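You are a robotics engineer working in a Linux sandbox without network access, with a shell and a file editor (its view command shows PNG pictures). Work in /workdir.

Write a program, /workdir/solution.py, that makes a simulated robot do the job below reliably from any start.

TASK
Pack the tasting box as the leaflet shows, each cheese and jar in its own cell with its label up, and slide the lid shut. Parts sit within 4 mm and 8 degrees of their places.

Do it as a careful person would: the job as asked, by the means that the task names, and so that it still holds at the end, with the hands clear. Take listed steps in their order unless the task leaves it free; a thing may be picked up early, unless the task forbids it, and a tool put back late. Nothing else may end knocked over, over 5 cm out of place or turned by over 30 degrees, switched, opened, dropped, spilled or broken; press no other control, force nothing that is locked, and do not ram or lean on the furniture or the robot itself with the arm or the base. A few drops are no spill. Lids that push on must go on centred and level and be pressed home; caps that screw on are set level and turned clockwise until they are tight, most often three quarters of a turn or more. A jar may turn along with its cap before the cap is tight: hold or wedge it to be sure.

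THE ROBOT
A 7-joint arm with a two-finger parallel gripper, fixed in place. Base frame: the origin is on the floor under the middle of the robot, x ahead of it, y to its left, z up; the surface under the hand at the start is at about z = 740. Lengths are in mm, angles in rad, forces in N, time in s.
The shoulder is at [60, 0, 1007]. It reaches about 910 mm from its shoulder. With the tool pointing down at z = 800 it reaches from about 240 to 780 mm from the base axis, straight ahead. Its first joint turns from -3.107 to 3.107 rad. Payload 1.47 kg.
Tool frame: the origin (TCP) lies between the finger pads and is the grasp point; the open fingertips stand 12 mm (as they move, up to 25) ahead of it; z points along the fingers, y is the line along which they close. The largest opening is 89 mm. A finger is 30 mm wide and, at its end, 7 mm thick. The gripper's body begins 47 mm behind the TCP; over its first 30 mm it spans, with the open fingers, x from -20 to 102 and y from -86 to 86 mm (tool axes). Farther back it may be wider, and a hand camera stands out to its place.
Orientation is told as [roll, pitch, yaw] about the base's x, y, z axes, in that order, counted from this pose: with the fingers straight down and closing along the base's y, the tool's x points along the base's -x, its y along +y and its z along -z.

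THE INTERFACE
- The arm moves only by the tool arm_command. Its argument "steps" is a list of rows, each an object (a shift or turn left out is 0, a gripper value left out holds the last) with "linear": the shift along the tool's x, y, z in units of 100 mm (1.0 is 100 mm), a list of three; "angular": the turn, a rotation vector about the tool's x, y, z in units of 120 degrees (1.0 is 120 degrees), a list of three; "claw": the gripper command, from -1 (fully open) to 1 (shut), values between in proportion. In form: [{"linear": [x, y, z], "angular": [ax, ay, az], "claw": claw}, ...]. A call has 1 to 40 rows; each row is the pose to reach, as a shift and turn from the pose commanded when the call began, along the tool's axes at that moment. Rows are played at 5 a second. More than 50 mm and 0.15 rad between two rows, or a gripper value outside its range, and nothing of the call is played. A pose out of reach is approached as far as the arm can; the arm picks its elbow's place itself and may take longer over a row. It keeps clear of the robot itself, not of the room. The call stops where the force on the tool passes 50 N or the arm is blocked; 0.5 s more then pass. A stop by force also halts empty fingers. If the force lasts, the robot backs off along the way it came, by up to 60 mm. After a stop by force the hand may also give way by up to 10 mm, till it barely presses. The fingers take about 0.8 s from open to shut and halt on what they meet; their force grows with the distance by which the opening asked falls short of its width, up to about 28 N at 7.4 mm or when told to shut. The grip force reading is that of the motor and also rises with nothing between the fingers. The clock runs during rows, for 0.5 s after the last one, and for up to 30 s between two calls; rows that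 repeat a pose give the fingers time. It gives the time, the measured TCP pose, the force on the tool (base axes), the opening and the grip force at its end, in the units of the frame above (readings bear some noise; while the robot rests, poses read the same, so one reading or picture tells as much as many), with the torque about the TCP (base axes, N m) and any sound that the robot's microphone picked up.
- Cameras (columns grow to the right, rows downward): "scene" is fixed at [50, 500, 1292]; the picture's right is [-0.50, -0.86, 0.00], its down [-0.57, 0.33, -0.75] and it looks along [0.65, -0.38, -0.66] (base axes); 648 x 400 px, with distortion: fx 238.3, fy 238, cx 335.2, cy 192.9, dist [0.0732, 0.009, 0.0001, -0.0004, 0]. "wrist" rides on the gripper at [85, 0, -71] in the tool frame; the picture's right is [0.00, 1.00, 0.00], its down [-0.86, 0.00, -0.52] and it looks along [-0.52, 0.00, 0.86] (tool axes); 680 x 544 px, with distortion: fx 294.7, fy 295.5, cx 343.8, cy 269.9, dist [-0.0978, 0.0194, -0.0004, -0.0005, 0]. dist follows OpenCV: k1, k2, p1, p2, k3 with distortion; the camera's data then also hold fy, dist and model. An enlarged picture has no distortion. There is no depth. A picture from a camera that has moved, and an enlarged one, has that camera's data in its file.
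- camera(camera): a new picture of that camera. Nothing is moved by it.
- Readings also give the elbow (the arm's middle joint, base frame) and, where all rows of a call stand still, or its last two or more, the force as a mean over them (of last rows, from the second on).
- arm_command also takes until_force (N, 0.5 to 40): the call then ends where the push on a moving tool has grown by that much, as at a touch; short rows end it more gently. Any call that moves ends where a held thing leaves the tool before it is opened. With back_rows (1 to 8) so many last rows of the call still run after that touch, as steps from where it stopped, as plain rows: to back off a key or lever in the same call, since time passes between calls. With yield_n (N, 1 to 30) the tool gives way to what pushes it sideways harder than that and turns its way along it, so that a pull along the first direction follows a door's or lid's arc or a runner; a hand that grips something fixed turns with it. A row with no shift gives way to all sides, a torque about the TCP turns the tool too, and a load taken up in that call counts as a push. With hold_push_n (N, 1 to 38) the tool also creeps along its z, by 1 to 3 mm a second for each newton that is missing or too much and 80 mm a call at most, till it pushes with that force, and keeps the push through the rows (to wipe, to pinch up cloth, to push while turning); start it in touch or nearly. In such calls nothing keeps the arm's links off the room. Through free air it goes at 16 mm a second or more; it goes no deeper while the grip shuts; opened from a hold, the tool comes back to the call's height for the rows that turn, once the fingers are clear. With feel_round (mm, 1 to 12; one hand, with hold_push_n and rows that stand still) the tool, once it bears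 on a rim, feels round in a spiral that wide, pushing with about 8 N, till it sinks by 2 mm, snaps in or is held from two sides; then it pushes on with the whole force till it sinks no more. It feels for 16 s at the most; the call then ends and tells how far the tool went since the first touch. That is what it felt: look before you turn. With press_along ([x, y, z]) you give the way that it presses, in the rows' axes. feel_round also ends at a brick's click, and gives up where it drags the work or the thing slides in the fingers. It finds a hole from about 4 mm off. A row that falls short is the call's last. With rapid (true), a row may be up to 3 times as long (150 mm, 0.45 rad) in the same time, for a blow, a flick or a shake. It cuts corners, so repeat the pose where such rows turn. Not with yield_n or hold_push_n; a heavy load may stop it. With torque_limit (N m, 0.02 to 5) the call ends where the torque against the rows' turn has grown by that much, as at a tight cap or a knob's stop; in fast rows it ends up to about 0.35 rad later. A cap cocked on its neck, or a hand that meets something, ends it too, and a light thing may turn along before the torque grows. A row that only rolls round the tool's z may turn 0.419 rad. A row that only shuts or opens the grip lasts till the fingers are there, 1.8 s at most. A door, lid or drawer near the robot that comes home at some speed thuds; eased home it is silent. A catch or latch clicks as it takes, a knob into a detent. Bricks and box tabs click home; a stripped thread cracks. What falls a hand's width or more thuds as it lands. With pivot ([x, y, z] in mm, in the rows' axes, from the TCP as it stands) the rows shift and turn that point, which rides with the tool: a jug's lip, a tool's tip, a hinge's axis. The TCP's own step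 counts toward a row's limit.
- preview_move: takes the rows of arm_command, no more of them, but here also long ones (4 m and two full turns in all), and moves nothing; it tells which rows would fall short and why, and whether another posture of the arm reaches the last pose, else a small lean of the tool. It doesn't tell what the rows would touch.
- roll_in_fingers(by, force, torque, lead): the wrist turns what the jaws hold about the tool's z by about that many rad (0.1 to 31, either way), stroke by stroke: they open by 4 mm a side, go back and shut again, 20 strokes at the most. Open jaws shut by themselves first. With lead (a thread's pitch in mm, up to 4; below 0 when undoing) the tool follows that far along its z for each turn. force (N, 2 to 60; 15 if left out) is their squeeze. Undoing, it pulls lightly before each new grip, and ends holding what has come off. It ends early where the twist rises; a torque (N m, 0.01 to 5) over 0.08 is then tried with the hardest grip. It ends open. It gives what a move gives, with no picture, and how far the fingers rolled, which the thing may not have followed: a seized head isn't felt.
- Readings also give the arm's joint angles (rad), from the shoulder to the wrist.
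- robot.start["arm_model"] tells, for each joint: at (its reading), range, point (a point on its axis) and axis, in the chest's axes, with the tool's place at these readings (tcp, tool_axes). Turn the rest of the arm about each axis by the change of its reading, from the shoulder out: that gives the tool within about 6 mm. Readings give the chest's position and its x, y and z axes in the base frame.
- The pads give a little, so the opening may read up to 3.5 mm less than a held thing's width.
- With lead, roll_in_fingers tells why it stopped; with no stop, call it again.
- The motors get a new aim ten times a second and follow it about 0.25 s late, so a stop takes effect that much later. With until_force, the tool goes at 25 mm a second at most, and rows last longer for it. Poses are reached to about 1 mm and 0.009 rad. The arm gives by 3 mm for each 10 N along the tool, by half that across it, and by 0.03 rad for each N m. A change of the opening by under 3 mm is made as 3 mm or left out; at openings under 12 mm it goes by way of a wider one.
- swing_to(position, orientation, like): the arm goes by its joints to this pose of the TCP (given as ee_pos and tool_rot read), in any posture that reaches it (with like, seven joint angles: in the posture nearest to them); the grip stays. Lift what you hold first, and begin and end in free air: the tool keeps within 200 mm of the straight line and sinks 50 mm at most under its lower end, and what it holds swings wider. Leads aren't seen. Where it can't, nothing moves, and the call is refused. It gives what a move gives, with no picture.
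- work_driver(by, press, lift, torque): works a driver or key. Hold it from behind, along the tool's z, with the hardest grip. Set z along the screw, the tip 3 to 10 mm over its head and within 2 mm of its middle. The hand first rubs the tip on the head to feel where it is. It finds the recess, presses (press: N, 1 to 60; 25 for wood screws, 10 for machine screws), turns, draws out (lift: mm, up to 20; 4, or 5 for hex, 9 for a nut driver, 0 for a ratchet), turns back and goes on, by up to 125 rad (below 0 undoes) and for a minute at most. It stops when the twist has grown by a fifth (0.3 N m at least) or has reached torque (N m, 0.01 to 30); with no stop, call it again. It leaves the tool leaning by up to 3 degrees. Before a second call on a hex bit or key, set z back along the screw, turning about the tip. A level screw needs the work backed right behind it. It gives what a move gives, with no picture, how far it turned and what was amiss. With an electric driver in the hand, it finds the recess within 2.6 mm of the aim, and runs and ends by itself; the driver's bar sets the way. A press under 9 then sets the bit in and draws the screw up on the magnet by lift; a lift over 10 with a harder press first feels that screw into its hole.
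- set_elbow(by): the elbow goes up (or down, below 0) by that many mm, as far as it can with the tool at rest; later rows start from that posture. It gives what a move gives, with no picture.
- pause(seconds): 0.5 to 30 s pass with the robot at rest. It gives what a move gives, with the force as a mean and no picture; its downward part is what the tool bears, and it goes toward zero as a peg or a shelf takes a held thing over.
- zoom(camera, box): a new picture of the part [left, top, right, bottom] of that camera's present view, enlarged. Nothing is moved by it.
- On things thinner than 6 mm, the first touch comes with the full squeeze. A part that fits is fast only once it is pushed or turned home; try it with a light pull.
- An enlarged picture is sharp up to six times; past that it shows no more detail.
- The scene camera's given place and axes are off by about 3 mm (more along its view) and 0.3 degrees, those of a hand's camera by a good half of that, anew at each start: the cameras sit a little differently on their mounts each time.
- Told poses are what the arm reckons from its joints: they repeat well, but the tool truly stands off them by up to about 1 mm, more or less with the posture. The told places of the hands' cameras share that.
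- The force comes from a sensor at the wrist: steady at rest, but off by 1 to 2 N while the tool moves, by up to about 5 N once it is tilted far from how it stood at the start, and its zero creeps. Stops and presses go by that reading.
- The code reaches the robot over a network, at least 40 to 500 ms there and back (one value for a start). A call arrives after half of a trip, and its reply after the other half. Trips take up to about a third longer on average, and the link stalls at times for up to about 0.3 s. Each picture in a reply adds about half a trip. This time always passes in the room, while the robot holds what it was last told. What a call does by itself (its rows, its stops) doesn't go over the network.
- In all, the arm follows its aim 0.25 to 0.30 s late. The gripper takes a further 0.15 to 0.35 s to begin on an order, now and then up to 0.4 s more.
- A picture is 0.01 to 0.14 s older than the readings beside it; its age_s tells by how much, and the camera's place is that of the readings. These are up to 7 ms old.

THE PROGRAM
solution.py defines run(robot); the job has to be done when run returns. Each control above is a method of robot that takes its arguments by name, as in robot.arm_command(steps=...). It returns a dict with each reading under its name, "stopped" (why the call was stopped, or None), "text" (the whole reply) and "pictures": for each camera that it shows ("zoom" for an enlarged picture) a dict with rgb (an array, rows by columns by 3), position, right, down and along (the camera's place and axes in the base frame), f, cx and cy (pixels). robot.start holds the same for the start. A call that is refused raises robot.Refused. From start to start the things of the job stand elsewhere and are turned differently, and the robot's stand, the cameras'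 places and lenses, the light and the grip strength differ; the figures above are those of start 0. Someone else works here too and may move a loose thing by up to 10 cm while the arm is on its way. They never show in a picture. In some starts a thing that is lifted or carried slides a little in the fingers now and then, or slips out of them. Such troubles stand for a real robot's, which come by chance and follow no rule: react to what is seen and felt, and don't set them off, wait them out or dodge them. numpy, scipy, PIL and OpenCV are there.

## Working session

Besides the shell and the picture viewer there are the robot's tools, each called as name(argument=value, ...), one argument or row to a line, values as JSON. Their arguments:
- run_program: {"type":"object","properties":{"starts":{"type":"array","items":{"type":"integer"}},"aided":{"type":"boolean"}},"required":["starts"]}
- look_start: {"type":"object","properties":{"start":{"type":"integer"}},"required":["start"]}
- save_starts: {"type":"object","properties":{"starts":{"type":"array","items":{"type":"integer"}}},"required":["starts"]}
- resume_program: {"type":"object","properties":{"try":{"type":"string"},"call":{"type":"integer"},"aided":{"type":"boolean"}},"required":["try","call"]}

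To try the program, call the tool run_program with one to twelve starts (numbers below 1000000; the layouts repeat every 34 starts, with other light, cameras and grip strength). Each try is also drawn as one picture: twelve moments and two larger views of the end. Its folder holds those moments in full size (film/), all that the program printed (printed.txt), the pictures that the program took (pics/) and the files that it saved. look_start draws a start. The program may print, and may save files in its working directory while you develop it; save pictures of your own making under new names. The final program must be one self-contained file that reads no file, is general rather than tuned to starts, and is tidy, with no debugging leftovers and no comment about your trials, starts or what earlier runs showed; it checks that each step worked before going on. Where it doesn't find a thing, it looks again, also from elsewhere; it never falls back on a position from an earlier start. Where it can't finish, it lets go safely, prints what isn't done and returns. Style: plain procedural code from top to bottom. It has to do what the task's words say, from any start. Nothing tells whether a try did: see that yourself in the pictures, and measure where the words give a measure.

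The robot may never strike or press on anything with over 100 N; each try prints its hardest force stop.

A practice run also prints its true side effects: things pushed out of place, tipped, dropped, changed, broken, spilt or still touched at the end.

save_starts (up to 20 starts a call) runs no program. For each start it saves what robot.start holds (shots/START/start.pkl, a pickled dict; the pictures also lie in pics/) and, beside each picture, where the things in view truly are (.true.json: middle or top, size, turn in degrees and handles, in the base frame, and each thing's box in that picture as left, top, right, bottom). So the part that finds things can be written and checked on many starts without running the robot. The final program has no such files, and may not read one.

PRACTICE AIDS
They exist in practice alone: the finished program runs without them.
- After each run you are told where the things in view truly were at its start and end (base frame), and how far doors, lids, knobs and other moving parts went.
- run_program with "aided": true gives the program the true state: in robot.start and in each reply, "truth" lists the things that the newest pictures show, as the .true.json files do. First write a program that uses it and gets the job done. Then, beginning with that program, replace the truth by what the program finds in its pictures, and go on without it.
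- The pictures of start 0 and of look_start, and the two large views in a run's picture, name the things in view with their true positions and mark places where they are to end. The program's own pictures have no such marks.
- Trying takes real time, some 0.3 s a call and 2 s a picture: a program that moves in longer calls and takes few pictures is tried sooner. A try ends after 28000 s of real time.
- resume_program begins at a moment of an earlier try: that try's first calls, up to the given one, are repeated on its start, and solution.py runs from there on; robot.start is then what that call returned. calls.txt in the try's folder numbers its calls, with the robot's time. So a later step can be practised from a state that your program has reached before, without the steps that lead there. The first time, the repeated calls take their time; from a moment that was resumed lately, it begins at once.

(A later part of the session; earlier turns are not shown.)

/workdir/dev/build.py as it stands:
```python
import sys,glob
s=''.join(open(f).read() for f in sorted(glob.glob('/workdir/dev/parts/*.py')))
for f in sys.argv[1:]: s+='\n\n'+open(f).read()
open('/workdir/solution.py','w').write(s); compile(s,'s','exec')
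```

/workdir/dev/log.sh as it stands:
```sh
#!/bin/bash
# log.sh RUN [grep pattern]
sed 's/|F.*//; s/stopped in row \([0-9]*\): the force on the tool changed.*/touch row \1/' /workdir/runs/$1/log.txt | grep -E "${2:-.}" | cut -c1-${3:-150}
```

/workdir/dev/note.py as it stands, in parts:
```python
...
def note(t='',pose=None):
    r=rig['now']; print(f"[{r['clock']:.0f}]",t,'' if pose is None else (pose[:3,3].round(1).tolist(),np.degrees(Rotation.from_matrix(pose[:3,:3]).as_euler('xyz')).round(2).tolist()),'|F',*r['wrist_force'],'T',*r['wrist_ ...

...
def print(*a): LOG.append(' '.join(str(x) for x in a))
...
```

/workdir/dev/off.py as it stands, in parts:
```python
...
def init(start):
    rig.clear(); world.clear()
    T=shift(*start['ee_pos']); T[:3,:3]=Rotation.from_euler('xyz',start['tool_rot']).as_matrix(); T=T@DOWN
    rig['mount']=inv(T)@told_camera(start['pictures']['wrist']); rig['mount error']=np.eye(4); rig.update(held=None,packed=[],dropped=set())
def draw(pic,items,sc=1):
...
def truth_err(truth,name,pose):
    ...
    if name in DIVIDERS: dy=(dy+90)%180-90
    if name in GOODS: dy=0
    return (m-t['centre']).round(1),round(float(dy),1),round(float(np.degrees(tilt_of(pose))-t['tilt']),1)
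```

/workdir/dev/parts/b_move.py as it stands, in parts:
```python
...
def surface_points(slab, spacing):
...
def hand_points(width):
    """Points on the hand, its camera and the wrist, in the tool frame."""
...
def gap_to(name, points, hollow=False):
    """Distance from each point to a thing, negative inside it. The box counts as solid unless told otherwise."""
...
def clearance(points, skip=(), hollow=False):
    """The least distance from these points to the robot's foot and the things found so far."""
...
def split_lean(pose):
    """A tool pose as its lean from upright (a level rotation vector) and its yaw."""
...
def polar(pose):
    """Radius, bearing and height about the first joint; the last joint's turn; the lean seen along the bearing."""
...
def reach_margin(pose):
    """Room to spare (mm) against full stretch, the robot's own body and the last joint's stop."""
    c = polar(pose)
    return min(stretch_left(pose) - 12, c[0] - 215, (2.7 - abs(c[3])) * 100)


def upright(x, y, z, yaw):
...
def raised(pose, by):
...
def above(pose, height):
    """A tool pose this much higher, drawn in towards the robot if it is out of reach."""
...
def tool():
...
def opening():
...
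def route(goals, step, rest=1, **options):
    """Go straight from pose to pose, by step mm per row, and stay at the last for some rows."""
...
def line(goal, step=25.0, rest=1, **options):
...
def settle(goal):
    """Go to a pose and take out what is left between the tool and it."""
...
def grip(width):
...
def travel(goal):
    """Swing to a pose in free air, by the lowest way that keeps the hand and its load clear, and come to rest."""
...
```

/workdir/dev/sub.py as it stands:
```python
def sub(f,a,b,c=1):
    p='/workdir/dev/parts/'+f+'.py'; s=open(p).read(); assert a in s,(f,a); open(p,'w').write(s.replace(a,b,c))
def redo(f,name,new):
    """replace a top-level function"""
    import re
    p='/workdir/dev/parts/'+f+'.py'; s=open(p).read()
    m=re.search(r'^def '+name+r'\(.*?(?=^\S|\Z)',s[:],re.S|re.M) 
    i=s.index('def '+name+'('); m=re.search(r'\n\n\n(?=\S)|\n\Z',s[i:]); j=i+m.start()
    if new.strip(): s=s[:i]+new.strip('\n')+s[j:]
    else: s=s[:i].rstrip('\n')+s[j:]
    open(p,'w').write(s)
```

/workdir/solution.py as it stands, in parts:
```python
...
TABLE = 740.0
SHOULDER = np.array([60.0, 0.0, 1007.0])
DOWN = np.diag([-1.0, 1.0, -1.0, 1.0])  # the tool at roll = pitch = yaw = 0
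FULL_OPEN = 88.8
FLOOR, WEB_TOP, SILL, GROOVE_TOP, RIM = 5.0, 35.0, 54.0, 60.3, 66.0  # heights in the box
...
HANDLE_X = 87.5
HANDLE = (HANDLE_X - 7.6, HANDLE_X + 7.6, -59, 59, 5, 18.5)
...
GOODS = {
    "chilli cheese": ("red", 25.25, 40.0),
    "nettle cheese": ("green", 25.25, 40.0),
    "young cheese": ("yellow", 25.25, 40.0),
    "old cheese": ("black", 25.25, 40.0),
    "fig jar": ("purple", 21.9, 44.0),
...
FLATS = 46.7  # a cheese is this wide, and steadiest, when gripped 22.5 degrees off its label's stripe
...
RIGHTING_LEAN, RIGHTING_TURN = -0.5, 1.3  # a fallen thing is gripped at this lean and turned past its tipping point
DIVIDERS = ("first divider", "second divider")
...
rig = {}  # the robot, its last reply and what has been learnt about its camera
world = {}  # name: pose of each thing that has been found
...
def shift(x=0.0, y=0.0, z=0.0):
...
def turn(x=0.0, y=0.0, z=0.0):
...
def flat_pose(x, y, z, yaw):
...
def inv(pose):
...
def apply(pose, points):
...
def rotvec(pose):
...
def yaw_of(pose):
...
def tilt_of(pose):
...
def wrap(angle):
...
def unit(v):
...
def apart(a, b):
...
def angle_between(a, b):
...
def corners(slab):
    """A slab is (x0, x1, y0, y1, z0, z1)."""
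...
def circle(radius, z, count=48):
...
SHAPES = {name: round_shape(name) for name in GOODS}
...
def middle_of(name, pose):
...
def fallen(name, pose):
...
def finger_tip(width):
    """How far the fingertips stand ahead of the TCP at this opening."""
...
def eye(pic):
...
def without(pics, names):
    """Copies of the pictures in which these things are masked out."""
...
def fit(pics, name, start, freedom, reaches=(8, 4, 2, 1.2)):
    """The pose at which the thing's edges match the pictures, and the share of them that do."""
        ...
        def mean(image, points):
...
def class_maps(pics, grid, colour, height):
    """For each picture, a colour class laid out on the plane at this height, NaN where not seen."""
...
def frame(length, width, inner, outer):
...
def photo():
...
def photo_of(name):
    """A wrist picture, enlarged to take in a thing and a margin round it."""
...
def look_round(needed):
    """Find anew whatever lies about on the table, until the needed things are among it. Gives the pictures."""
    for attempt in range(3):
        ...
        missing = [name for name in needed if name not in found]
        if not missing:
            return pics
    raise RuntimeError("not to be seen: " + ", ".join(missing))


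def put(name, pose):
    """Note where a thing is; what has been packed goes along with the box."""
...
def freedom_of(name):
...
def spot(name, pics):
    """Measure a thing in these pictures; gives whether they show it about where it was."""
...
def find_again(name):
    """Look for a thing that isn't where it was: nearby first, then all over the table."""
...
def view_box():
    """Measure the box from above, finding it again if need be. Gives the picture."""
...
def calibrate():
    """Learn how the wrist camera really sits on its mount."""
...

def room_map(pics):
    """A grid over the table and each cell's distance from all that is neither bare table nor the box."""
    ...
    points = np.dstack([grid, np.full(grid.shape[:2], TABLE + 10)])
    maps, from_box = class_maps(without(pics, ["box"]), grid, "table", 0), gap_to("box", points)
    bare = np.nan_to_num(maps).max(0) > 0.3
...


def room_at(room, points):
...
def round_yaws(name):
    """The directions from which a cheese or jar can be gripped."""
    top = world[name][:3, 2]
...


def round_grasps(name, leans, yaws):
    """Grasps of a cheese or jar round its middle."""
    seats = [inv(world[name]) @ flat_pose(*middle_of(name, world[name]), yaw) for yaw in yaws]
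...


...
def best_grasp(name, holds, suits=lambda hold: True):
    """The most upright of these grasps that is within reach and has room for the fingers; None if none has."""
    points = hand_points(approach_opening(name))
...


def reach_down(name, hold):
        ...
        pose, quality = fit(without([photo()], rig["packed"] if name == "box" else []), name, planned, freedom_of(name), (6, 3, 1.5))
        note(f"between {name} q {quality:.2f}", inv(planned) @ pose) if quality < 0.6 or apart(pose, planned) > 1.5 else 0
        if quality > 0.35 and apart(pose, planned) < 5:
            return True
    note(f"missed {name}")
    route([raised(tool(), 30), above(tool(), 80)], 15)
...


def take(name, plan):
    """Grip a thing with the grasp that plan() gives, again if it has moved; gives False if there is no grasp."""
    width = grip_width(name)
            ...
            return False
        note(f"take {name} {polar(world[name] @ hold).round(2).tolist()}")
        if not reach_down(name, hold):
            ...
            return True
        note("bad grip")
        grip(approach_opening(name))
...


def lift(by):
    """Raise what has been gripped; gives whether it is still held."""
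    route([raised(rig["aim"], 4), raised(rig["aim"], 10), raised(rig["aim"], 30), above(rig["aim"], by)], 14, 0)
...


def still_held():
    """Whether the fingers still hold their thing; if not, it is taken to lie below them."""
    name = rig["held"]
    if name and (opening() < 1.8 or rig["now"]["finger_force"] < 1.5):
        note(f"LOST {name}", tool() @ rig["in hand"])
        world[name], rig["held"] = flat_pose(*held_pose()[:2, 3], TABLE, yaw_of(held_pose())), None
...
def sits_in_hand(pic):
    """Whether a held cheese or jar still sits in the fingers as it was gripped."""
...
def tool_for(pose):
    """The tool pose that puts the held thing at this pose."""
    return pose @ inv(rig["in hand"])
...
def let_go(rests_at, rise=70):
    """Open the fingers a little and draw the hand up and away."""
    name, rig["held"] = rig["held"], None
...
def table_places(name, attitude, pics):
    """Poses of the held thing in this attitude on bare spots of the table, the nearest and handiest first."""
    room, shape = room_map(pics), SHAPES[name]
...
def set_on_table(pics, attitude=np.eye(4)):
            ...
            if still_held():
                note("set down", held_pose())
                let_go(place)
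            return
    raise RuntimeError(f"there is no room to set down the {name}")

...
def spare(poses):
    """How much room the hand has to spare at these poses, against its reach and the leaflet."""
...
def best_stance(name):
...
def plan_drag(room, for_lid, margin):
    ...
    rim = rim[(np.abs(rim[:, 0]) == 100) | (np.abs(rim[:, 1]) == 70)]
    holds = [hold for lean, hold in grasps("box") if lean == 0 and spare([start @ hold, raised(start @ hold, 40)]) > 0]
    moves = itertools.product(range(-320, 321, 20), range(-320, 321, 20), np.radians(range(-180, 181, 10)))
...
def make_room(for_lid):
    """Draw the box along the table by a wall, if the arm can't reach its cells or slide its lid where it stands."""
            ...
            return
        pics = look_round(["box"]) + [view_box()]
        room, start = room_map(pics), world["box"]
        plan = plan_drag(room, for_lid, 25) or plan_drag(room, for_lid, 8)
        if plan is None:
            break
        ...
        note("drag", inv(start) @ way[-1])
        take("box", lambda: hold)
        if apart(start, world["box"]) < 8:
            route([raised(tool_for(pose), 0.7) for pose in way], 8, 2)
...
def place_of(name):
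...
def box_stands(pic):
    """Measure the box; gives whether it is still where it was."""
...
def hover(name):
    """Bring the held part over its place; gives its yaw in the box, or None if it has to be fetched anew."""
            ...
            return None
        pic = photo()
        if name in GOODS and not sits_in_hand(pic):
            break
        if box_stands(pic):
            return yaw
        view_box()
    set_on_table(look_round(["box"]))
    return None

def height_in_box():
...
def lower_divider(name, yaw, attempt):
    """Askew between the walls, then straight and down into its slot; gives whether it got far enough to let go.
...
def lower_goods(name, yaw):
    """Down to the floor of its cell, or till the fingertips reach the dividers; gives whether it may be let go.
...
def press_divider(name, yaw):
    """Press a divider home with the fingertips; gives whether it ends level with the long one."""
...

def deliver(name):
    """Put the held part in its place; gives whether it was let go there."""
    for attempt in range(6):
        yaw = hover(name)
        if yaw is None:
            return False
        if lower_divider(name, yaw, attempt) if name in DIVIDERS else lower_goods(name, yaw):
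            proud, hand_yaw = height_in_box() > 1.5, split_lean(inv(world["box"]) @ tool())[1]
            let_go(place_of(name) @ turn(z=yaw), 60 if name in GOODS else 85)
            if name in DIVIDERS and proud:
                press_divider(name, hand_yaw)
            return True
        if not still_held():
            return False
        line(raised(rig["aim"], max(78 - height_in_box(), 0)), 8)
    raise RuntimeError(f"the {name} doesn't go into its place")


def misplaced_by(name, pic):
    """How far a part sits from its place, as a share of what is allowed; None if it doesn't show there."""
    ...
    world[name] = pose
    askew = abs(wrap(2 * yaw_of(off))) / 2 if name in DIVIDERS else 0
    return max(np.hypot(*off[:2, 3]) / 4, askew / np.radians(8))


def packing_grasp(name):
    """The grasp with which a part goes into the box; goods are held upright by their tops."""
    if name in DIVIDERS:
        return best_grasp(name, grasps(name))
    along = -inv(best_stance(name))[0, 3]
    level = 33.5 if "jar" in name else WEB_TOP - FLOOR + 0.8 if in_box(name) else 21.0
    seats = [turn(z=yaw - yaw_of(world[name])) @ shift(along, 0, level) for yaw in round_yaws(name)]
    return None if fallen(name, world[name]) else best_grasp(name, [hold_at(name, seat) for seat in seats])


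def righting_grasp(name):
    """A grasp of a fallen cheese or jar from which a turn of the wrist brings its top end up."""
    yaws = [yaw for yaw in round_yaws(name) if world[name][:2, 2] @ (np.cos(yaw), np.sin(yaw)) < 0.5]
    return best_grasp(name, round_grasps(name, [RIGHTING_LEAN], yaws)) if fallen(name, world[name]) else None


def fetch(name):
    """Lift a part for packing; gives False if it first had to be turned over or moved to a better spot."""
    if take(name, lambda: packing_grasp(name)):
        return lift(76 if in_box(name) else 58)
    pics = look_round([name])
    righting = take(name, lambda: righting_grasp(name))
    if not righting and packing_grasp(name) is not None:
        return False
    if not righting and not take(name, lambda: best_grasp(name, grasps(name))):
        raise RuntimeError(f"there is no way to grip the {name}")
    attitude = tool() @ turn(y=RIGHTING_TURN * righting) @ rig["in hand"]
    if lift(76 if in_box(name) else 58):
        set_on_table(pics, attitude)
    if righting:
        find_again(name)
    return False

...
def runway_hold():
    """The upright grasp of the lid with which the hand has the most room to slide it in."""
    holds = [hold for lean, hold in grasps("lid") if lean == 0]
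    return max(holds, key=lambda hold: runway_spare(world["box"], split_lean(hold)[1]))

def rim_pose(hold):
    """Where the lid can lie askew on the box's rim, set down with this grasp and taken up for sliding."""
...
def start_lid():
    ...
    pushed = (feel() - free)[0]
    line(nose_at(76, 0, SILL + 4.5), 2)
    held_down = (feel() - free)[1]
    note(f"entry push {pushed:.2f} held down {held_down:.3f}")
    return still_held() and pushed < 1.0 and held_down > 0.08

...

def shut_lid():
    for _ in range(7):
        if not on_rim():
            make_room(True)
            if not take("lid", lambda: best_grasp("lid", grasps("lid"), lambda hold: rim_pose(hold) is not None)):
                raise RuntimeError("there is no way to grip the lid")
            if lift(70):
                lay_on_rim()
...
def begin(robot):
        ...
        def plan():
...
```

View /workdir/dev/m.png

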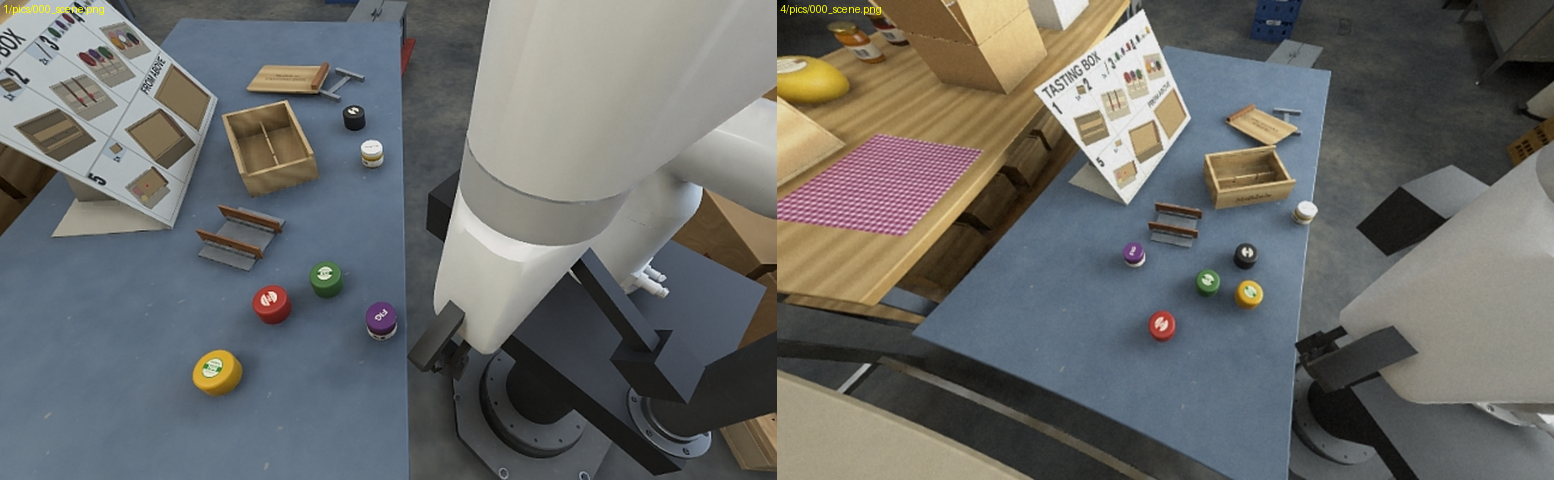

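```bash
cd /workdir && cp -r dev/parts dev/parts_019 && cat > dev/parts/e_take.py <<'EOF'


# ---------------------------------------------------------------- choosing a grasp

def grip_width(name):
    if name in GOODS:
        return FLATS if "cheese" in name else 43.6
    return {"box": 8.0, "lid": 16.0}.get(name, 4.0)


def in_box(name):
    return name != "box" and gap_to("box", middle_of(name, world[name])) < 0


def approach_opening(name, width):
    if name in DIVIDERS and fallen(name, world[name]):
        return max(width + 10, 28)
    return width + (6 if in_box(name) else 16)


def hold_at(tips, width, lean=0.0):
    """The tool pose that has the fingertips at this pose; a lean above 0 lifts the camera."""
    return tips @ turn(y=lean) @ DOWN @ shift(z=-finger_tip(width))


def round_yaws(name):
    """The directions from which a cheese or jar can be gripped."""
    top = world[name][:3, 2]
    if abs(top[2]) < 0.97:
        return np.arctan2(top[1], top[0]) + np.array([0, np.pi])
    if "cheese" in name and top[2] > 0:
        return yaw_of(world[name]) + np.arange(8) * np.pi / 4 + np.pi / 8
    return yaw_of(world["box"]) + np.arange(24) * np.pi / 12


def round_grasps(name, leans, yaws):
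    """Grasps of a cheese or jar round its middle."""
    seats = [inv(world[name]) @ flat_pose(*middle_of(name, world[name]), yaw) for yaw in yaws]
    return [hold_at(seat @ shift(-4 * np.sin(lean), 0, -4 * np.cos(lean)), grip_width(name), lean)
            for lean in leans for seat in seats]


def grasps(name, leans=np.arange(0, 0.9, 0.1), aside=0.0):
    """The usual ways to hold a thing: tool poses in its own frame."""
    if name in GOODS:
        return round_grasps(name, leans, round_yaws(name))
    if name == "lid":
        seats, level, rise = [flat_pose(HANDLE_X, aside, 0, yaw) for yaw in (np.pi / 2, -np.pi / 2)], 6.5, 16
    elif name == "box":
        walls = [shift(x, y) for x in (0, -60, 60) for y in (66, -66)] + [flat_pose(-96, 0, 0, np.pi / 2)]
        seats, level, rise = [wall @ turn(z=yaw) for wall in walls for yaw in (0, np.pi)], 50.5, 16
    else:
        seats, level, rise = [turn(z=yaw) @ shift(x) for yaw in (np.pi / 2, -np.pi / 2) for x in (22, -22)], 16.0, 10
    return [hold_at(seat @ shift(z=level + rise * abs(np.sin(lean))), grip_width(name), lean)
            for lean in leans for seat in seats]


def hand_tilt(pose):
    return tilt_of(pose @ DOWN)


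def best_grasp(name, holds, width=None, least=-1.0, suits=lambda hold: True):
    """The most upright of these grasps that is within reach and has room for the fingers; None if none has."""
    points = hand_points(approach_opening(name, width or grip_width(name)))
    best = (-np.inf, None)
    for hold in sorted(holds, key=lambda hold: hand_tilt(world[name] @ hold)):
        pose = world[name] @ hold
        if hand_tilt(pose) > 1.2 or 3 * 12 - 100 * hand_tilt(pose) < best[0]:
            break
        if min(reach_margin(pose), reach_margin(raised(pose, 60))) < 0 or apply(pose, points)[:, 2].min() < TABLE:
            continue
        if any(apart(pose, other) < 3 and angle_between(pose, other) < 0.08 for other in rig["blocked"]):
            continue
        room = min(clearance(apply(pose @ shift(z=-back), points), [name], True) for back in (0, 12, 25, 50, 110))
        score = 3 * min(room, 12) - 100 * hand_tilt(pose) - 60 * (not suits(hold)) - 2 * abs(polar(pose)[3])
        if room > least and score > best[0]:
            best = (score, hold)
    return best[1]


def first_found(options):
    return next((option for option in options if option is not None), None)


# ---------------------------------------------------------------- taking hold and letting go

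def look_before_grasp(name, hold):
    """Measure a thing from over its grasp; gives whether it is about where the grasp was planned."""
    planned, pics = world[name], []
    if opening() < 80:
        grip(FULL_OPEN)
    for height in {"box": (140,), "lid": (170, 70)}.get(name, (100,)):
        goal = world[name] @ hold
        if hand_tilt(goal) > 0.9:
            goal = upright(*goal[:3, 3], split_lean(goal)[1])
        travel(above(goal @ shift(z=-height), 0))
        pics.append(photo_of(name))
        if not spot(name, pics):
            find_again(name)
            return False
        if apart(planned, world[name]) > 15 or angle_between(planned, world[name]) > 0.2:
            return False
    return True


def still_between_fingers(name):
    pics = without([photo()], rig["packed"] if name == "box" else [])
    pose, quality = fit(pics, name, world[name], freedom_of(name), (6, 3, 1.5))
    note(f"between {name} q {quality:.2f}", inv(world[name]) @ pose) if quality < 0.5 or apart(pose, world[name]) > 3 else 0
    return quality > 0.3 and apart(pose, world[name]) < 5


def reach_down(name, hold, wide):
    """Come down round a thing with open fingers; gives whether it is between them."""
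    goal = world[name] @ hold
    near = goal @ shift(z=-46 if in_box(name) or hand_tilt(goal) > 0.9 else -28)
    if hand_tilt(goal) > 0.9:
        grip(wide)
        travel(near)
    line(near, 20, 3, width=wide)
    settle(near)
    if line(goal, 5, until_force=5) and apart(tool(), goal) > 2:
        rig["blocked"].append(goal)
        return False
    return fallen(name, world[name]) or still_between_fingers(name)


def back_off():
    route([tool() @ shift(z=-30), above(tool() @ shift(z=-30), 50)], 15)


def take(name, plan, width=None, slack=1.5):
    """Grip a thing with the grasp that plan() gives, again if it has moved; gives False if there is no grasp."""
    width, slack = width or grip_width(name), max(slack, 4.5 * (name in GOODS))
    for _ in range(10):
        hold = plan()
        if hold is None:
            return False
        note(f"take {name} {polar(world[name] @ hold).round(2).tolist()}")
        if not look_before_grasp(name, hold):
            continue
        wide = approach_opening(name, width)
        if reach_down(name, hold, wide):
            grip(max(width - slack - 2, 0) if name in GOODS else 0)
            if -max(slack - 2.5, 2) < opening() - width < slack:
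                if name in GOODS and opening() < width + 1.2:
                    grip(opening() - 2.2)  # firm enough; a harder squeeze would flip it if it slipped
                off = inv(world[name] @ hold) @ tool()  # the pads square the thing up, except along their faces
                hold = hold @ shift(off[0, 3], 0, off[2, 3]) @ turn(y=rotvec(off)[1])
                rig.update({"held": name, "in hand": inv(hold), "aim": tool(), "blocked": []})
                return True
            note("bad grip")
            grip(wide)
        note(f"missed {name}")
        back_off()
    return False


def lift(by):
    """Raise what has been gripped; gives whether it is still held."""
    route([raised(rig["aim"], 4), raised(rig["aim"], 10), raised(rig["aim"], 30), above(rig["aim"], by)], 14, 0)
    return still_held()


def still_held():
    """Whether the fingers still hold their thing; if not, it is taken to lie below them."""
    name = rig["held"]
    if name and (opening() < 1.8 or rig["now"]["finger_force"] < 1.5):
        note(f"LOST {name}", tool() @ rig["in hand"])
        world[name], rig["held"] = flat_pose(*held_pose()[:2, 3], TABLE, yaw_of(held_pose())), None
        rig["dropped"].add(name)
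    return rig["held"] is not None


def tool_for(pose):
    """The tool pose that puts the held thing at this pose."""
    return pose @ inv(rig["in hand"])


def held_pose():
    return tool() @ rig["in hand"]


def let_go(rests_at, rise=70):
    """Open the fingers a little and draw the hand up and away."""
    name, rig["held"], width = rig["held"], None, opening()
    put(name, rests_at)
    if "cheese" in name and in_box(name):
        grip(width + 1)  # it slides to the floor between the pads
    grip(width + (10 if name not in GOODS else 6 if in_box(name) else 14))
    clear = raised(rig["aim"], 15) @ shift(z=-18)
    route([raised(rig["aim"], 4), clear, above(clear, rise - 33)], 14, 2)


def set_down(place):
    """Carry the held thing to a place and lower it till it rests; gives whether it was let go there."""
    goal = tool_for(place)
    travel(raised(goal, 56))
    if still_held():
        line(raised(goal, 16), 12, 0)
        line(raised(goal, -3), 3, until_force=3)
    if not still_held():
        return False
    note("set down", inv(place) @ held_pose())
    let_go(place)
    return True


def table_places(name, attitude):
    """Poses of the held thing in this attitude on bare spots of the table, the nearest and handiest first."""
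    room, shape = room_map(), SHAPES[name]
    points = apply(attitude, shape["fallen"]["skin"] if name in GOODS else corners(shape["hull"]))
    attitude = shift(*-points.mean(0)[:2], -points[:, 2].min()) @ attitude
    spots = np.dstack([room[0], np.full(room[0].shape[:2], TABLE)])[::6, ::6].reshape(-1, 3)
    radius = np.hypot(*(spots[:, :2] - SHOULDER[:2]).T)
    free = np.minimum(room_at(room, spots), gap_to("box", spots)) - np.hypot(*shape["hull"][1:4:2])
    cost = np.linalg.norm(spots - held_pose()[:3, 3], axis=1) - 4 * np.minimum(free, 40)
    for k in np.argsort(cost):
        if free[k] > 15 and 320 < radius[k] < 650:
            places = [flat_pose(*spots[k], yaw) @ attitude for yaw in np.arange(24) * np.pi / 12]
            outward = unit(spots[k, :2] - SHOULDER[:2])
            yield from sorted(places, key=lambda pose: -pose[:2, 2] @ outward if abs(pose[2, 2]) < 0.7
                              else abs(polar(tool_for(pose))[3]))[:9]


def set_on_table(attitude=np.eye(4)):
    """Put the held thing down where the hand can take it again; goods that aren't upright yet need room for that."""
    name, points = rig["held"], hand_points(opening() + 14)
    for place in itertools.islice(table_places(name, attitude), 4000):
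        poses = [tool_for(place), raised(tool_for(place), 60)]
        if name in GOODS and fallen(name, place):
            top = place[:2, 2] if abs(place[2, 2]) < 0.7 else place[:2, 3] - SHOULDER[:2]
            tips = flat_pose(*middle_of(name, place), np.arctan2(-top[1], -top[0]))
            poses.append(hold_at(tips, grip_width(name), RIGHTING_LEAN))
        if all(reach_margin(pose) > 10 for pose in poses) and all(clearance(apply(pose, points), [name]) > 12 for pose in poses):
            set_down(place)
            if tilt_of(place) > 0.1:
                rig["dropped"].add(name)
            return
    raise RuntimeError(f"there is no room to set down the {name}")
EOF
cat > /tmp/e.py <<'EOF'
exec(open('dev/sub.py').read())
sub('z_run','dropped=set())','dropped=set(), blocked=[])')
sub('b_move' if 'c[0] - 215' in open('dev/parts/b_move.py').read() else 'a_head','c[0] - 215','c[0] - 200')
# survey is kept
sub('d_look','''        if not missing:
            return pics
''','''        if not missing:
            rig["survey"] = without(pics, ["box"])
            return
''')
sub('d_look',', until the needed things are among it. Gives the pictures."""',', until the needed things are among it."""')
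sub('d_look','def room_map(pics):','def room_map():')
sub('d_look','class_maps(without(pics, ["box"]), grid, "table", 0)','class_maps(rig["survey"], grid, "table", 0)')
sub('f_box','''        pics = look_round(["box"]) + [view_box()]
        room, start = room_map(pics), world["box"]
''','''        look_round(["box"])
        rig["survey"] += without([view_box()], ["box"])
        room, start = room_map(), world["box"]
''')
sub('f_box','holds = [hold for lean, hold in grasps("box") if lean == 0 and spare(','holds = [hold for hold in grasps("box", [0]) if spare(')
sub('f_box','''        take("box", lambda: hold)
''','''        if not take("box", lambda: hold):
            break
''')
# packing
sub('g_pack','''        pic = photo()
        if name in GOODS and not sits_in_hand(pic):
            break
        if box_stands(pic):
            return yaw
        view_box()
    set_on_table(look_round(["box"]))
''','''        if box_stands(photo()):
            return yaw
        view_box()
        if not still_held():
            return None
    set_on_table()
''')
redo('g_pack','deliver','''
def deliver(name):
    """Put the held part in its place, or back on the table if it won't go in."""
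    for attempt in range(6 if name in DIVIDERS else 2):
        yaw = hover(name)
        if yaw is None:
            return
        if lower_divider(name, yaw, attempt) if name in DIVIDERS else lower_goods(name, yaw):
            proud, hand_yaw = height_in_box() > 1.5, split_lean(inv(world["box"]) @ tool())[1]
            let_go(place_of(name) @ turn(z=yaw), 60 if name in GOODS else 85)
            if name in DIVIDERS and proud:
                press_divider(name, hand_yaw)
            return
        if not still_held():
            return
        line(raised(rig["aim"], max(78 - height_in_box(), 0)), 8)
    if still_held():
        set_on_table()
''')
sub('g_pack','''    askew = abs(wrap(2 * yaw_of(off))) / 2 if name in DIVIDERS else 0
    return max(np.hypot(*off[:2, 3]) / 4, askew / np.radians(8))
''','''    if name in GOODS:
        return np.hypot(*off[:2, 3]) / 4
    return max(abs(off[0, 3]) / 4, abs(wrap(2 * yaw_of(off))) / np.radians(16))
''')
redo('g_pack','packing_grasp','''
def packing_grasp(name):
    """The grasp with which a part goes into the box; goods are held square by their tops."""
    if name in DIVIDERS:
        return best_grasp(name, grasps(name))
    if fallen(name, world[name]):
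        return None
    level = 33.5 if "jar" in name else WEB_TOP - FLOOR + 0.8 if in_box(name) else 25.0
    yaws = np.arange(8) * np.pi / 4 + np.pi / 8 if "cheese" in name else round_yaws(name) - yaw_of(world[name])
    along = -inv(best_stance(name))[0, 3]

    def grasp(offsets, least):
        seats = [turn(z=yaw) @ shift(offset, 0, level) for yaw in yaws for offset in offsets]
        return best_grasp(name, [hold_at(seat, grip_width(name)) for seat in seats], least=least)

    choices = [([along], 0.5)]
    if in_box(name):  # near a wall the fingers have to stand farther off
        choices += [([far, -far], 0.5) for far in (9, 13, 16)] + [([16, -16], -2)]
    return first_found(grasp(*choice) for choice in choices)
''')
redo('g_pack','fetch','''
def fetch(name):
    """Lift a part for packing; gives False if it first had to be turned over or moved to a better spot."""
    if take(name, lambda: packing_grasp(name)):
        return lift(76 if in_box(name) else 58)
    look_round([] if in_box(name) else [name])
    righting = name in GOODS and take(name, lambda: righting_grasp(name))
    if not righting and packing_grasp(name) is not None:
        return False
    if not righting and not take(name, lambda: best_grasp(name, grasps(name))):
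        raise RuntimeError(f"there is no way to grip the {name}")
    attitude = tool() @ turn(y=RIGHTING_TURN * righting) @ rig["in hand"]
    if lift(76 if in_box(name) else 58):
        set_on_table(attitude)
    return False
''')
redo('g_pack','pack','''
def sits_off(name):
    """Find out where a part has got to; gives how far that is from its place, as a share of what is allowed."""
    error = None
    if apart(world[name], place_of(name)) < 12:
        pic = photo()
        error = misplaced_by(name, pic) if spot("box", [pic]) else None
        if error is None or error > 0.7:
            error = misplaced_by(name, view_box())
    elif name not in rig["dropped"]:
        return np.inf
    if error is None:
        rig["dropped"].add(name)
        find_again(name)
    return np.inf if error is None else error


def pack(name):
    """Put one part in its place and see that it sits there."""
    for attempt in range(14):
        if not in_box(name):
            make_room(False)
        if fetch(name):
            deliver(name)
        if sits_off(name) < (0.7 if attempt < 3 else 0.9):
            rig["packed"].append(name)
            return
    raise RuntimeError(f"the {name} doesn't stay in its place")
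''')
# lid
sub('h_lid','holds = [hold for lean, hold in grasps("lid") if lean == 0]\n    return max(holds,','return max(grasps("lid", [0]),')
sub('h_lid','set_on_table(look_round(["box"]))','set_on_table()')
sub('h_lid','SILL + 4.5','SILL + 6')
sub('h_lid','pushed < 1.0 and held_down > 0.08','pushed < 1.5 and held_down > 0.04')
sub('h_lid','''def shut_lid():''','''def pressing_pose():
    """A tool pose that puts the shut fingertips on top of the lid, as near its middle as the arm can reach."""
    spots = [(x, 0, 5) for x in (0, -30, 30, -60)] + [(HANDLE_X, y, HANDLE[5]) for y in (0, 35, -35)]
    for point, lean in itertools.product(apply(world["lid"], spots), np.arange(0, 0.65, 0.1)):
        bearing = polar(shift(*point) @ DOWN)[1]
        pose = hold_at(flat_pose(*point[:2], point[2] + 16 * np.sin(lean), bearing + np.pi), 0, lean)
        if min(reach_margin(raised(pose, height)) for height in (-15, 40)) > 0:
            return pose
    raise RuntimeError("the lid is out of reach")


def draw_lid_nearer():
    """Press on a lid that can't be gripped where it lies, and draw it over the table towards the arm's easy reach."""
    look_round(["lid"])
    pose, room = pressing_pose(), room_map()
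    table = cv2.convexHull(room[0][room[1] > 25].astype(np.float32))
    outline = apply(world["lid"], surface_points((-95, 95, -65, 65, 5, 5), 16))

    def merit(step):
        moved = outline + step
        inside = cv2.pointPolygonTest(table, moved.mean(0)[:2].tolist(), True)
        return (2 * min(inside, 40) + 4 * min(clearance(moved, ["lid"]), 15)
                - abs(polar(shift(*step) @ world["lid"] @ shift(HANDLE_X) @ DOWN)[0] - 480))

    step = max(circle(70, 0, 36), key=merit)
    note(f"draw {step.round()} {polar(pose).round(2)}")
    grip(0)
    travel(raised(pose, 40))
    line(raised(pose, -15), 5, until_force=3)
    line(shift(*step) @ rig["aim"], 5, hold_push_n=6, press_along=(-tool()[2, :3]).tolist())
    note("drawn")
    rig["aim"] = tool()
    line(above(tool(), 60), 15)
    world["lid"] = shift(*step) @ world["lid"]
    grip(FULL_OPEN)
    find_again("lid")


def handle_grasp():
    return first_found(best_grasp("lid", grasps("lid", np.arange(0, 0.65, 0.1), aside), suits=lambda hold: rim_pose(hold) is not None)
                       for aside in (0, 25, -25))


def shut_lid():''')
sub('h_lid','''            if not take("lid", lambda: best_grasp("lid", grasps("lid"), lambda hold: rim_pose(hold) is not None)):
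                raise RuntimeError("there is no way to grip the lid")
            if lift(70):''','''            if not take("lid", handle_grasp):
                draw_lid_nearer()
            elif lift(70):''')
sub('h_lid','for _ in range(7):\n        if not on_rim','for _ in range(12):\n        if not on_rim')
EOF
python3 /tmp/e.py && sed -i "s/dropped=set())/dropped=set(),blocked=[])/" dev/off.py && cat > dev/x10.py <<'EOF'
def _run(robot):
    begin(robot)
    look_round(["box","leaflet","lid"])
    calibrate()
    try:
        for name in DIVIDERS: pack(name)
        for n in GOODS: world.pop(n,None)
        shut_lid(); print('done')
    except RuntimeError as e: print('FAILED',e); photo()
EOF
python3 dev/build.py dev/note.py && python3 -m pyflakes solution.py 2>/dev/null | head
```

```text
(no output)
```

run_program(
  starts=[1,4],
)

```text
start 1: the program ran to its end; ended at 474 s after 233 calls; force stops 0; side effects: none; picture: runs/021_start1/film.png
truly, at the start (base frame, mm): open tasting box middle [700.0, 237.0, 773.0], turned 159.0 degrees; cross divider middle [539.0, 428.0, 761.0], turned -65.0 degrees; cross divider middle [564.0, 373.0, 761.0], turned -65.0 degrees; baby chilli cheese middle [387.0, 443.0, 760.0], turned -10.0 degrees; mini fig jam jar middle [244.0, 346.0, 762.0], turned 91.0 degrees; baby nettle cheese middle [362.0, 358.0, 760.0], turned -135.0 degrees; baby young cheese middle [352.0, 550.0, 760.0], turned -150.0 degrees; mini mustard jar middle [537.0, 95.0, 762.0], turned 55.0 degrees; baby old cheese middle [665.0, 33.0, 760.0], turned -177.0 degrees; sliding box lid middle [930.0, 31.0, 758.0], turned -143.0 degrees
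truly, at the end (base frame, mm): open tasting box middle [640.0, 196.0, 773.0], turned 159.0 degrees; cross divider middle [669.0, 186.0, 760.0], turned -21.0 degrees; cross divider middle [610.0, 208.0, 760.0], turned -21.0 degrees; baby chilli cheese middle [685.0, 140.0, 765.0], turned -134.0 degrees; mini fig jam jar middle [244.0, 346.0, 762.0], turned 91.0 degrees; baby nettle cheese middle [362.0, 358.0, 760.0], turned -135.0 degrees; baby young cheese middle [352.0, 550.0, 760.0], turned -150.0 degrees; mini mustard jar middle [537.0, 95.0, 762.0], turned 55.0 degrees; baby old cheese middle [665.0, 33.0, 760.0], turned -177.0 degrees; sliding box lid middle [930.0, 31.0, 758.0], turned -143.0 degrees
FAILED there is no way to grip the chilli cheese

start 4: the program ran to its end; ended at 617 s after 305 calls; force stops 0; side effects: none; picture: runs/021_start4/film.png
truly, at the start (base frame, mm): open tasting box middle [612.0, 118.0, 773.0], turned -105.0 degrees; cross divider middle [544.0, 366.0, 761.0], turned -38.0 degrees; cross divider middle [592.0, 330.0, 761.0], turned -38.0 degrees; baby chilli cheese middle [348.0, 478.0, 760.0], turned -58.0 degrees; mini fig jam jar middle [517.0, 475.0, 762.0], turned -37.0 degrees; baby nettle cheese middle [389.0, 356.0, 760.0], turned 31.0 degrees; baby young cheese middle [331.0, 291.0, 760.0], turned 16.0 degrees; mini mustard jar middle [450.0, 50.0, 762.0], turned 53.0 degrees; baby old cheese middle [409.0, 246.0, 760.0], turned 147.0 degrees; sliding box lid middle [804.0, -64.0, 760.0], turned 13.0 degrees
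truly, at the end (base frame, mm): open tasting box middle [612.0, 121.0, 773.0], turned -105.0 degrees; sliding box lid middle [611.0, 118.0, 803.0], turned -105.0 degrees; divider block middle [567.0, 348.0, 748.0], turned -38.0 degrees; leaflet middle [887.0, 340.0, 873.0], turned -50.0 degrees; lid rest middle [788.0, -158.0, 747.0], turned -37.0 degrees
done []
```

```bash
cd /workdir
cat > dev/l.sh <<'EOF'
#!/bin/bash
/workdir/dev/log.sh $1 '.' ${3:-125} | grep -v "^\[[0-9]*\] stop touch" | grep -v "spot box q 0.[789]" | grep -v "sits .* q 0.[5-9].*(\[-\?[01]\.[0-9], -\?[01]\." | grep -v "goods down (\[-\?0\.[0-9], -\?0" | grep -E "${2:-.}"
EOF
chmod +x dev/l.sh; dev/l.sh 021_start1; dev/l.sh 021_start4 | tail -22
```

```text
[17] found first divider 0.41 ([539.3, 431.0, 746.0], [-0.0, 0.0, 114.04]) 
[17] found second divider 0.34 ([564.5, 375.7, 746.0], [-0.0, 0.0, 114.54]) 
[57] calibrated [1.4, -0.2, -2.2] rms 0.13 n 4  
[72] found second divider 0.40 ([538.8, 427.7, 746.0], [0.0, 0.0, 114.59]) 
[89] drag ([42.0, 58.6, -0.0], [-0.0, 0.0, 0.0]) 
[89] take box [640.51, 0.28, 815.28, -0.64, -0.0, 0.0]  
[116] take first divider [644.72, 0.63, 786.56, -0.2, 0.0, 0.0]  
[122] spot first divider q 1.00 moved 4.5 ([562.9, 372.6, 746.0], [0.0, 0.0, 114.58]) 
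[159] divider down ([0.1, -1.3, -0.2], [-0.17, 0.11, -0.16]) 
[164] take second divider [663.12, 0.72, 786.56, -0.29, -0.0, 0.0]  
[207] divider down ([-0.2, -0.5, 0.0], [0.12, 0.0, 0.08]) 
[212] take chilli cheese [542.71, 0.93, 788.06, 0.25, 0.0, -0.0]  
[260] sits chilli cheese q 0.85 ([-2.3, 2.5, 0.0], [-0.0, 0.0, 67.49]) 
[263] sits chilli cheese q 0.85 ([-2.3, 2.6, 0.0], [-0.0, -0.0, 67.49]) 
[263] take chilli cheese [641.49, 0.24, 798.95, -1.39, -0.0, 0.0]  
[279] bad grip  
[281] missed chilli cheese  
[284] take chilli cheese [641.17, 0.25, 798.95, -1.4, -0.0, 0.0]  
[297] bad grip  
[299] missed chilli cheese  
[301] take chilli cheese [641.11, 0.24, 798.95, -1.39, -0.0, 0.0]  
[317] bad grip  
[318] missed chilli cheese  
[320] take chilli cheese [640.71, 0.24, 798.95, -1.39, -0.0, 0.0]  
[336] bad grip  
[338] missed chilli cheese  
[340] take chilli cheese [639.34, 0.24, 798.96, -1.39, -0.0, 0.0]  
[352] bad grip  
[354] missed chilli cheese  
[356] take chilli cheese [639.25, 0.24, 798.96, -1.39, -0.0, 0.0]  
[372] bad grip  
[373] missed chilli cheese  
[376] take chilli cheese [638.78, 0.24, 798.96, -1.39, -0.0, 0.0]  
[390] bad grip  
[392] missed chilli cheese  
[394] take chilli cheese [638.17, 0.25, 798.96, -1.4, -0.0, 0.0]  
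[408] bad grip  
[410] missed chilli cheese  
[412] take chilli cheese [637.56, 0.24, 798.97, -1.39, -0.0, 0.0]  
[424] bad grip  
[426] missed chilli cheese  
[428] take chilli cheese [637.16, 0.24, 798.97, -1.39, -0.0, 0.0]  
[444] bad grip  
[446] missed chilli cheese  
[459] found chilli cheese 0.42 ([936.6, -382.2, 740.0], [0.0, -0.0, -0.0]) 
FAILED there is no way to grip the chilli cheese
[459] state  
[235] sits nettle cheese q 0.85 ([-2.4, -2.8, 0.0], [0.0, -0.0, -22.39]) 
[235] take nettle cheese [564.14, 0.11, 798.86, -1.15, 0.0, -0.0]  
[270] take fig jar [660.56, 0.81, 796.97, -0.01, 0.0, -0.0]  
[310] take young cheese [407.45, 0.83, 788.07, 0.35, -0.0, 0.0]  
[317] take young cheese [406.47, 0.82, 788.07, -0.14, -0.0, -0.0]  
[356] take old cheese [438.2, 0.61, 788.06, -0.22, -0.0, 0.0]  
[362] spot old cheese q 0.83 moved 3.2 ([409.5, 245.5, 740.0], [0.0, -0.0, 11.73]) 
[362] take old cheese [436.09, 0.61, 788.06, -0.01, -0.0, -0.0]  
[391] take mustard jar [394.96, 0.13, 796.97, -0.13, 0.0, -0.0]  
[440] draw [-70.   0.   0.] [ 7.4102e+02 -9.0000e-02  7.8220e+02  0.0000e+00 -0.0000e+00 -2.0000e-01]  
[467] drawn  
[474] find again lid q 0.89 ([734.1, -64.4, 750.5], [-7.41, -0.57, 13.55]) 
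[484] draw [-69. -12.   0.] [ 6.7747e+02 -9.0000e-02  7.7905e+02  0.0000e+00  0.0000e+00  0.0000e+00]  
[509] drawn  
[516] find again lid q 0.86 ([666.9, -75.7, 749.1], [-2.71, -3.57, 16.14]) 
[516] take lid [690.29, -0.07, 785.92, -1.22, -0.02, -0.07]  
[553] laid ([-0.2, 0.3, -0.3], [0.24, 0.11, -0.09]) 
[557] take lid [523.15, 0.12, 837.47, -0.58, -0.0, -0.0]  
[585] nose ([99.3, -7.4, 75.9], [0.46, -0.11, 5.05]) 
[602] entry push 0.21 held down 0.143  
[617] lid q 0.80 ([3.7, -0.2, 54.0], [-0.0, -0.0, -0.08]) 
done []
```

```bash
cd /workdir && grep -E "bad grip|goods down" runs/021_start1/log.txt runs/021_start4/log.txt | cut -c1-170 | head -14; grep -h "sits.*cheese" runs/021_start4/log.txt | cut -c1-80; python3 dev/pics.py 021_start1 220,130,470,380 5 300 250 260 268 275 289
```

```text
runs/021_start1/log.txt:[255] goods down ([-0.1, 0.1, 6.0], [0.22, -0.22, 67.39]) |F -0.5 0.7 -0.5 T -0.09 -0.08 0.01 w 46.1 8.2  
runs/021_start1/log.txt:[279] bad grip  |F -0.1 0.9 1.1 T -0.12 -0.08 0.01 w 44.3 11.6  
runs/021_start1/log.txt:[297] bad grip  |F -0.2 0.8 0.5 T -0.09 -0.08 0.01 w 44.3 11.1  
runs/021_start1/log.txt:[317] bad grip  |F 0.3 0.8 1.5 T -0.11 -0.04 0.01 w 44.3 11.5  
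runs/021_start1/log.txt:[336] bad grip  |F 0.3 0.8 1.4 T -0.09 -0.03 0.01 w 44.3 10.9  
runs/021_start1/log.txt:[352] bad grip  |F 0.1 0.7 1.5 T -0.09 -0.05 0.02 w 44.3 11.3  
runs/021_start1/log.txt:[372] bad grip  |F 0.5 0.6 1.5 T -0.07 -0.02 0.0 w 44.3 11.7  
runs/021_start1/log.txt:[390] bad grip  |F 0.5 1.0 1.7 T -0.09 -0.04 0.01 w 44.3 10.5  
runs/021_start1/log.txt:[408] bad grip  |F 0.5 0.9 1.4 T -0.1 0.02 0.01 w 44.3 11.0  
runs/021_start1/log.txt:[424] bad grip  |F 0.5 0.8 1.2 T -0.09 0.02 0.01 w 44.3 11.5  
runs/021_start1/log.txt:[444] bad grip  |F 0.7 0.9 1.4 T -0.12 -0.01 0.02 w 44.3 10.9  
runs/021_start4/log.txt:[181] goods down ([0.1, -0.6, 5.2], [-0.12, 0.05, 67.48]) |F -0.4 -0.3 -0.1 T 0.04 -0.02 0.0 w 47.7 8.7 stopped in row 14: the force on the tool c
runs/021_start4/log.txt:[227] goods down ([0.0, 0.1, 5.3], [0.09, 0.07, -22.5]) |F 0.5 -0.2 0.4 T 0.06 0.02 0.01 w 47.7 6.7  
runs/021_start4/log.txt:[265] goods down ([-0.6, -0.5, 0.4], [-0.16, -0.08, -22.56]) |F -0.4 -0.3 0.6 T 0.04 0.0 0.0 w 46.7 6.2  
[186] sits chilli cheese q 0.85 ([-0.1, -0.3, 0.0], [-0.0, 0.0, 67.5]) |F -0.4 -
[233] sits nettle cheese q 0.88 ([-2.5, -2.9, 0.0], [-0.0, -0.0, -22.49]) |F -0.
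[235] sits nettle cheese q 0.85 ([-2.4, -2.8, 0.0], [0.0, -0.0, -22.39]) |F -0.3
[270] sits nettle cheese q 0.88 ([0.5, -0.8, 0.0], [-0.0, -0.0, -22.45]) |F -0.1
[356] sits young cheese q 0.98 ([-1.7, -1.3, 0.0], [-0.0, 0.0, 22.42]) |F -0.7 -
[391] sits old cheese q 0.88 ([0.0, -0.5, 0.0], [-0.0, 0.0, 112.65]) |F -0.6 -0.
[430] sits chilli cheese q 0.88 ([0.2, -0.0, 0.0], [-0.0, 0.0, 67.5]) |F -0.4 -0
[430] sits nettle cheese q 0.85 ([0.5, 0.5, 0.0], [-0.0, -0.0, -22.45]) |F -0.4 
[430] sits young cheese q 0.83 ([-1.7, -1.3, 0.0], [-0.0, -0.0, 22.42]) |F -0.4 
[430] sits old cheese q 0.88 ([-0.2, -0.7, 0.0], [0.0, 0.0, 112.65]) |F -0.4 -0.
```

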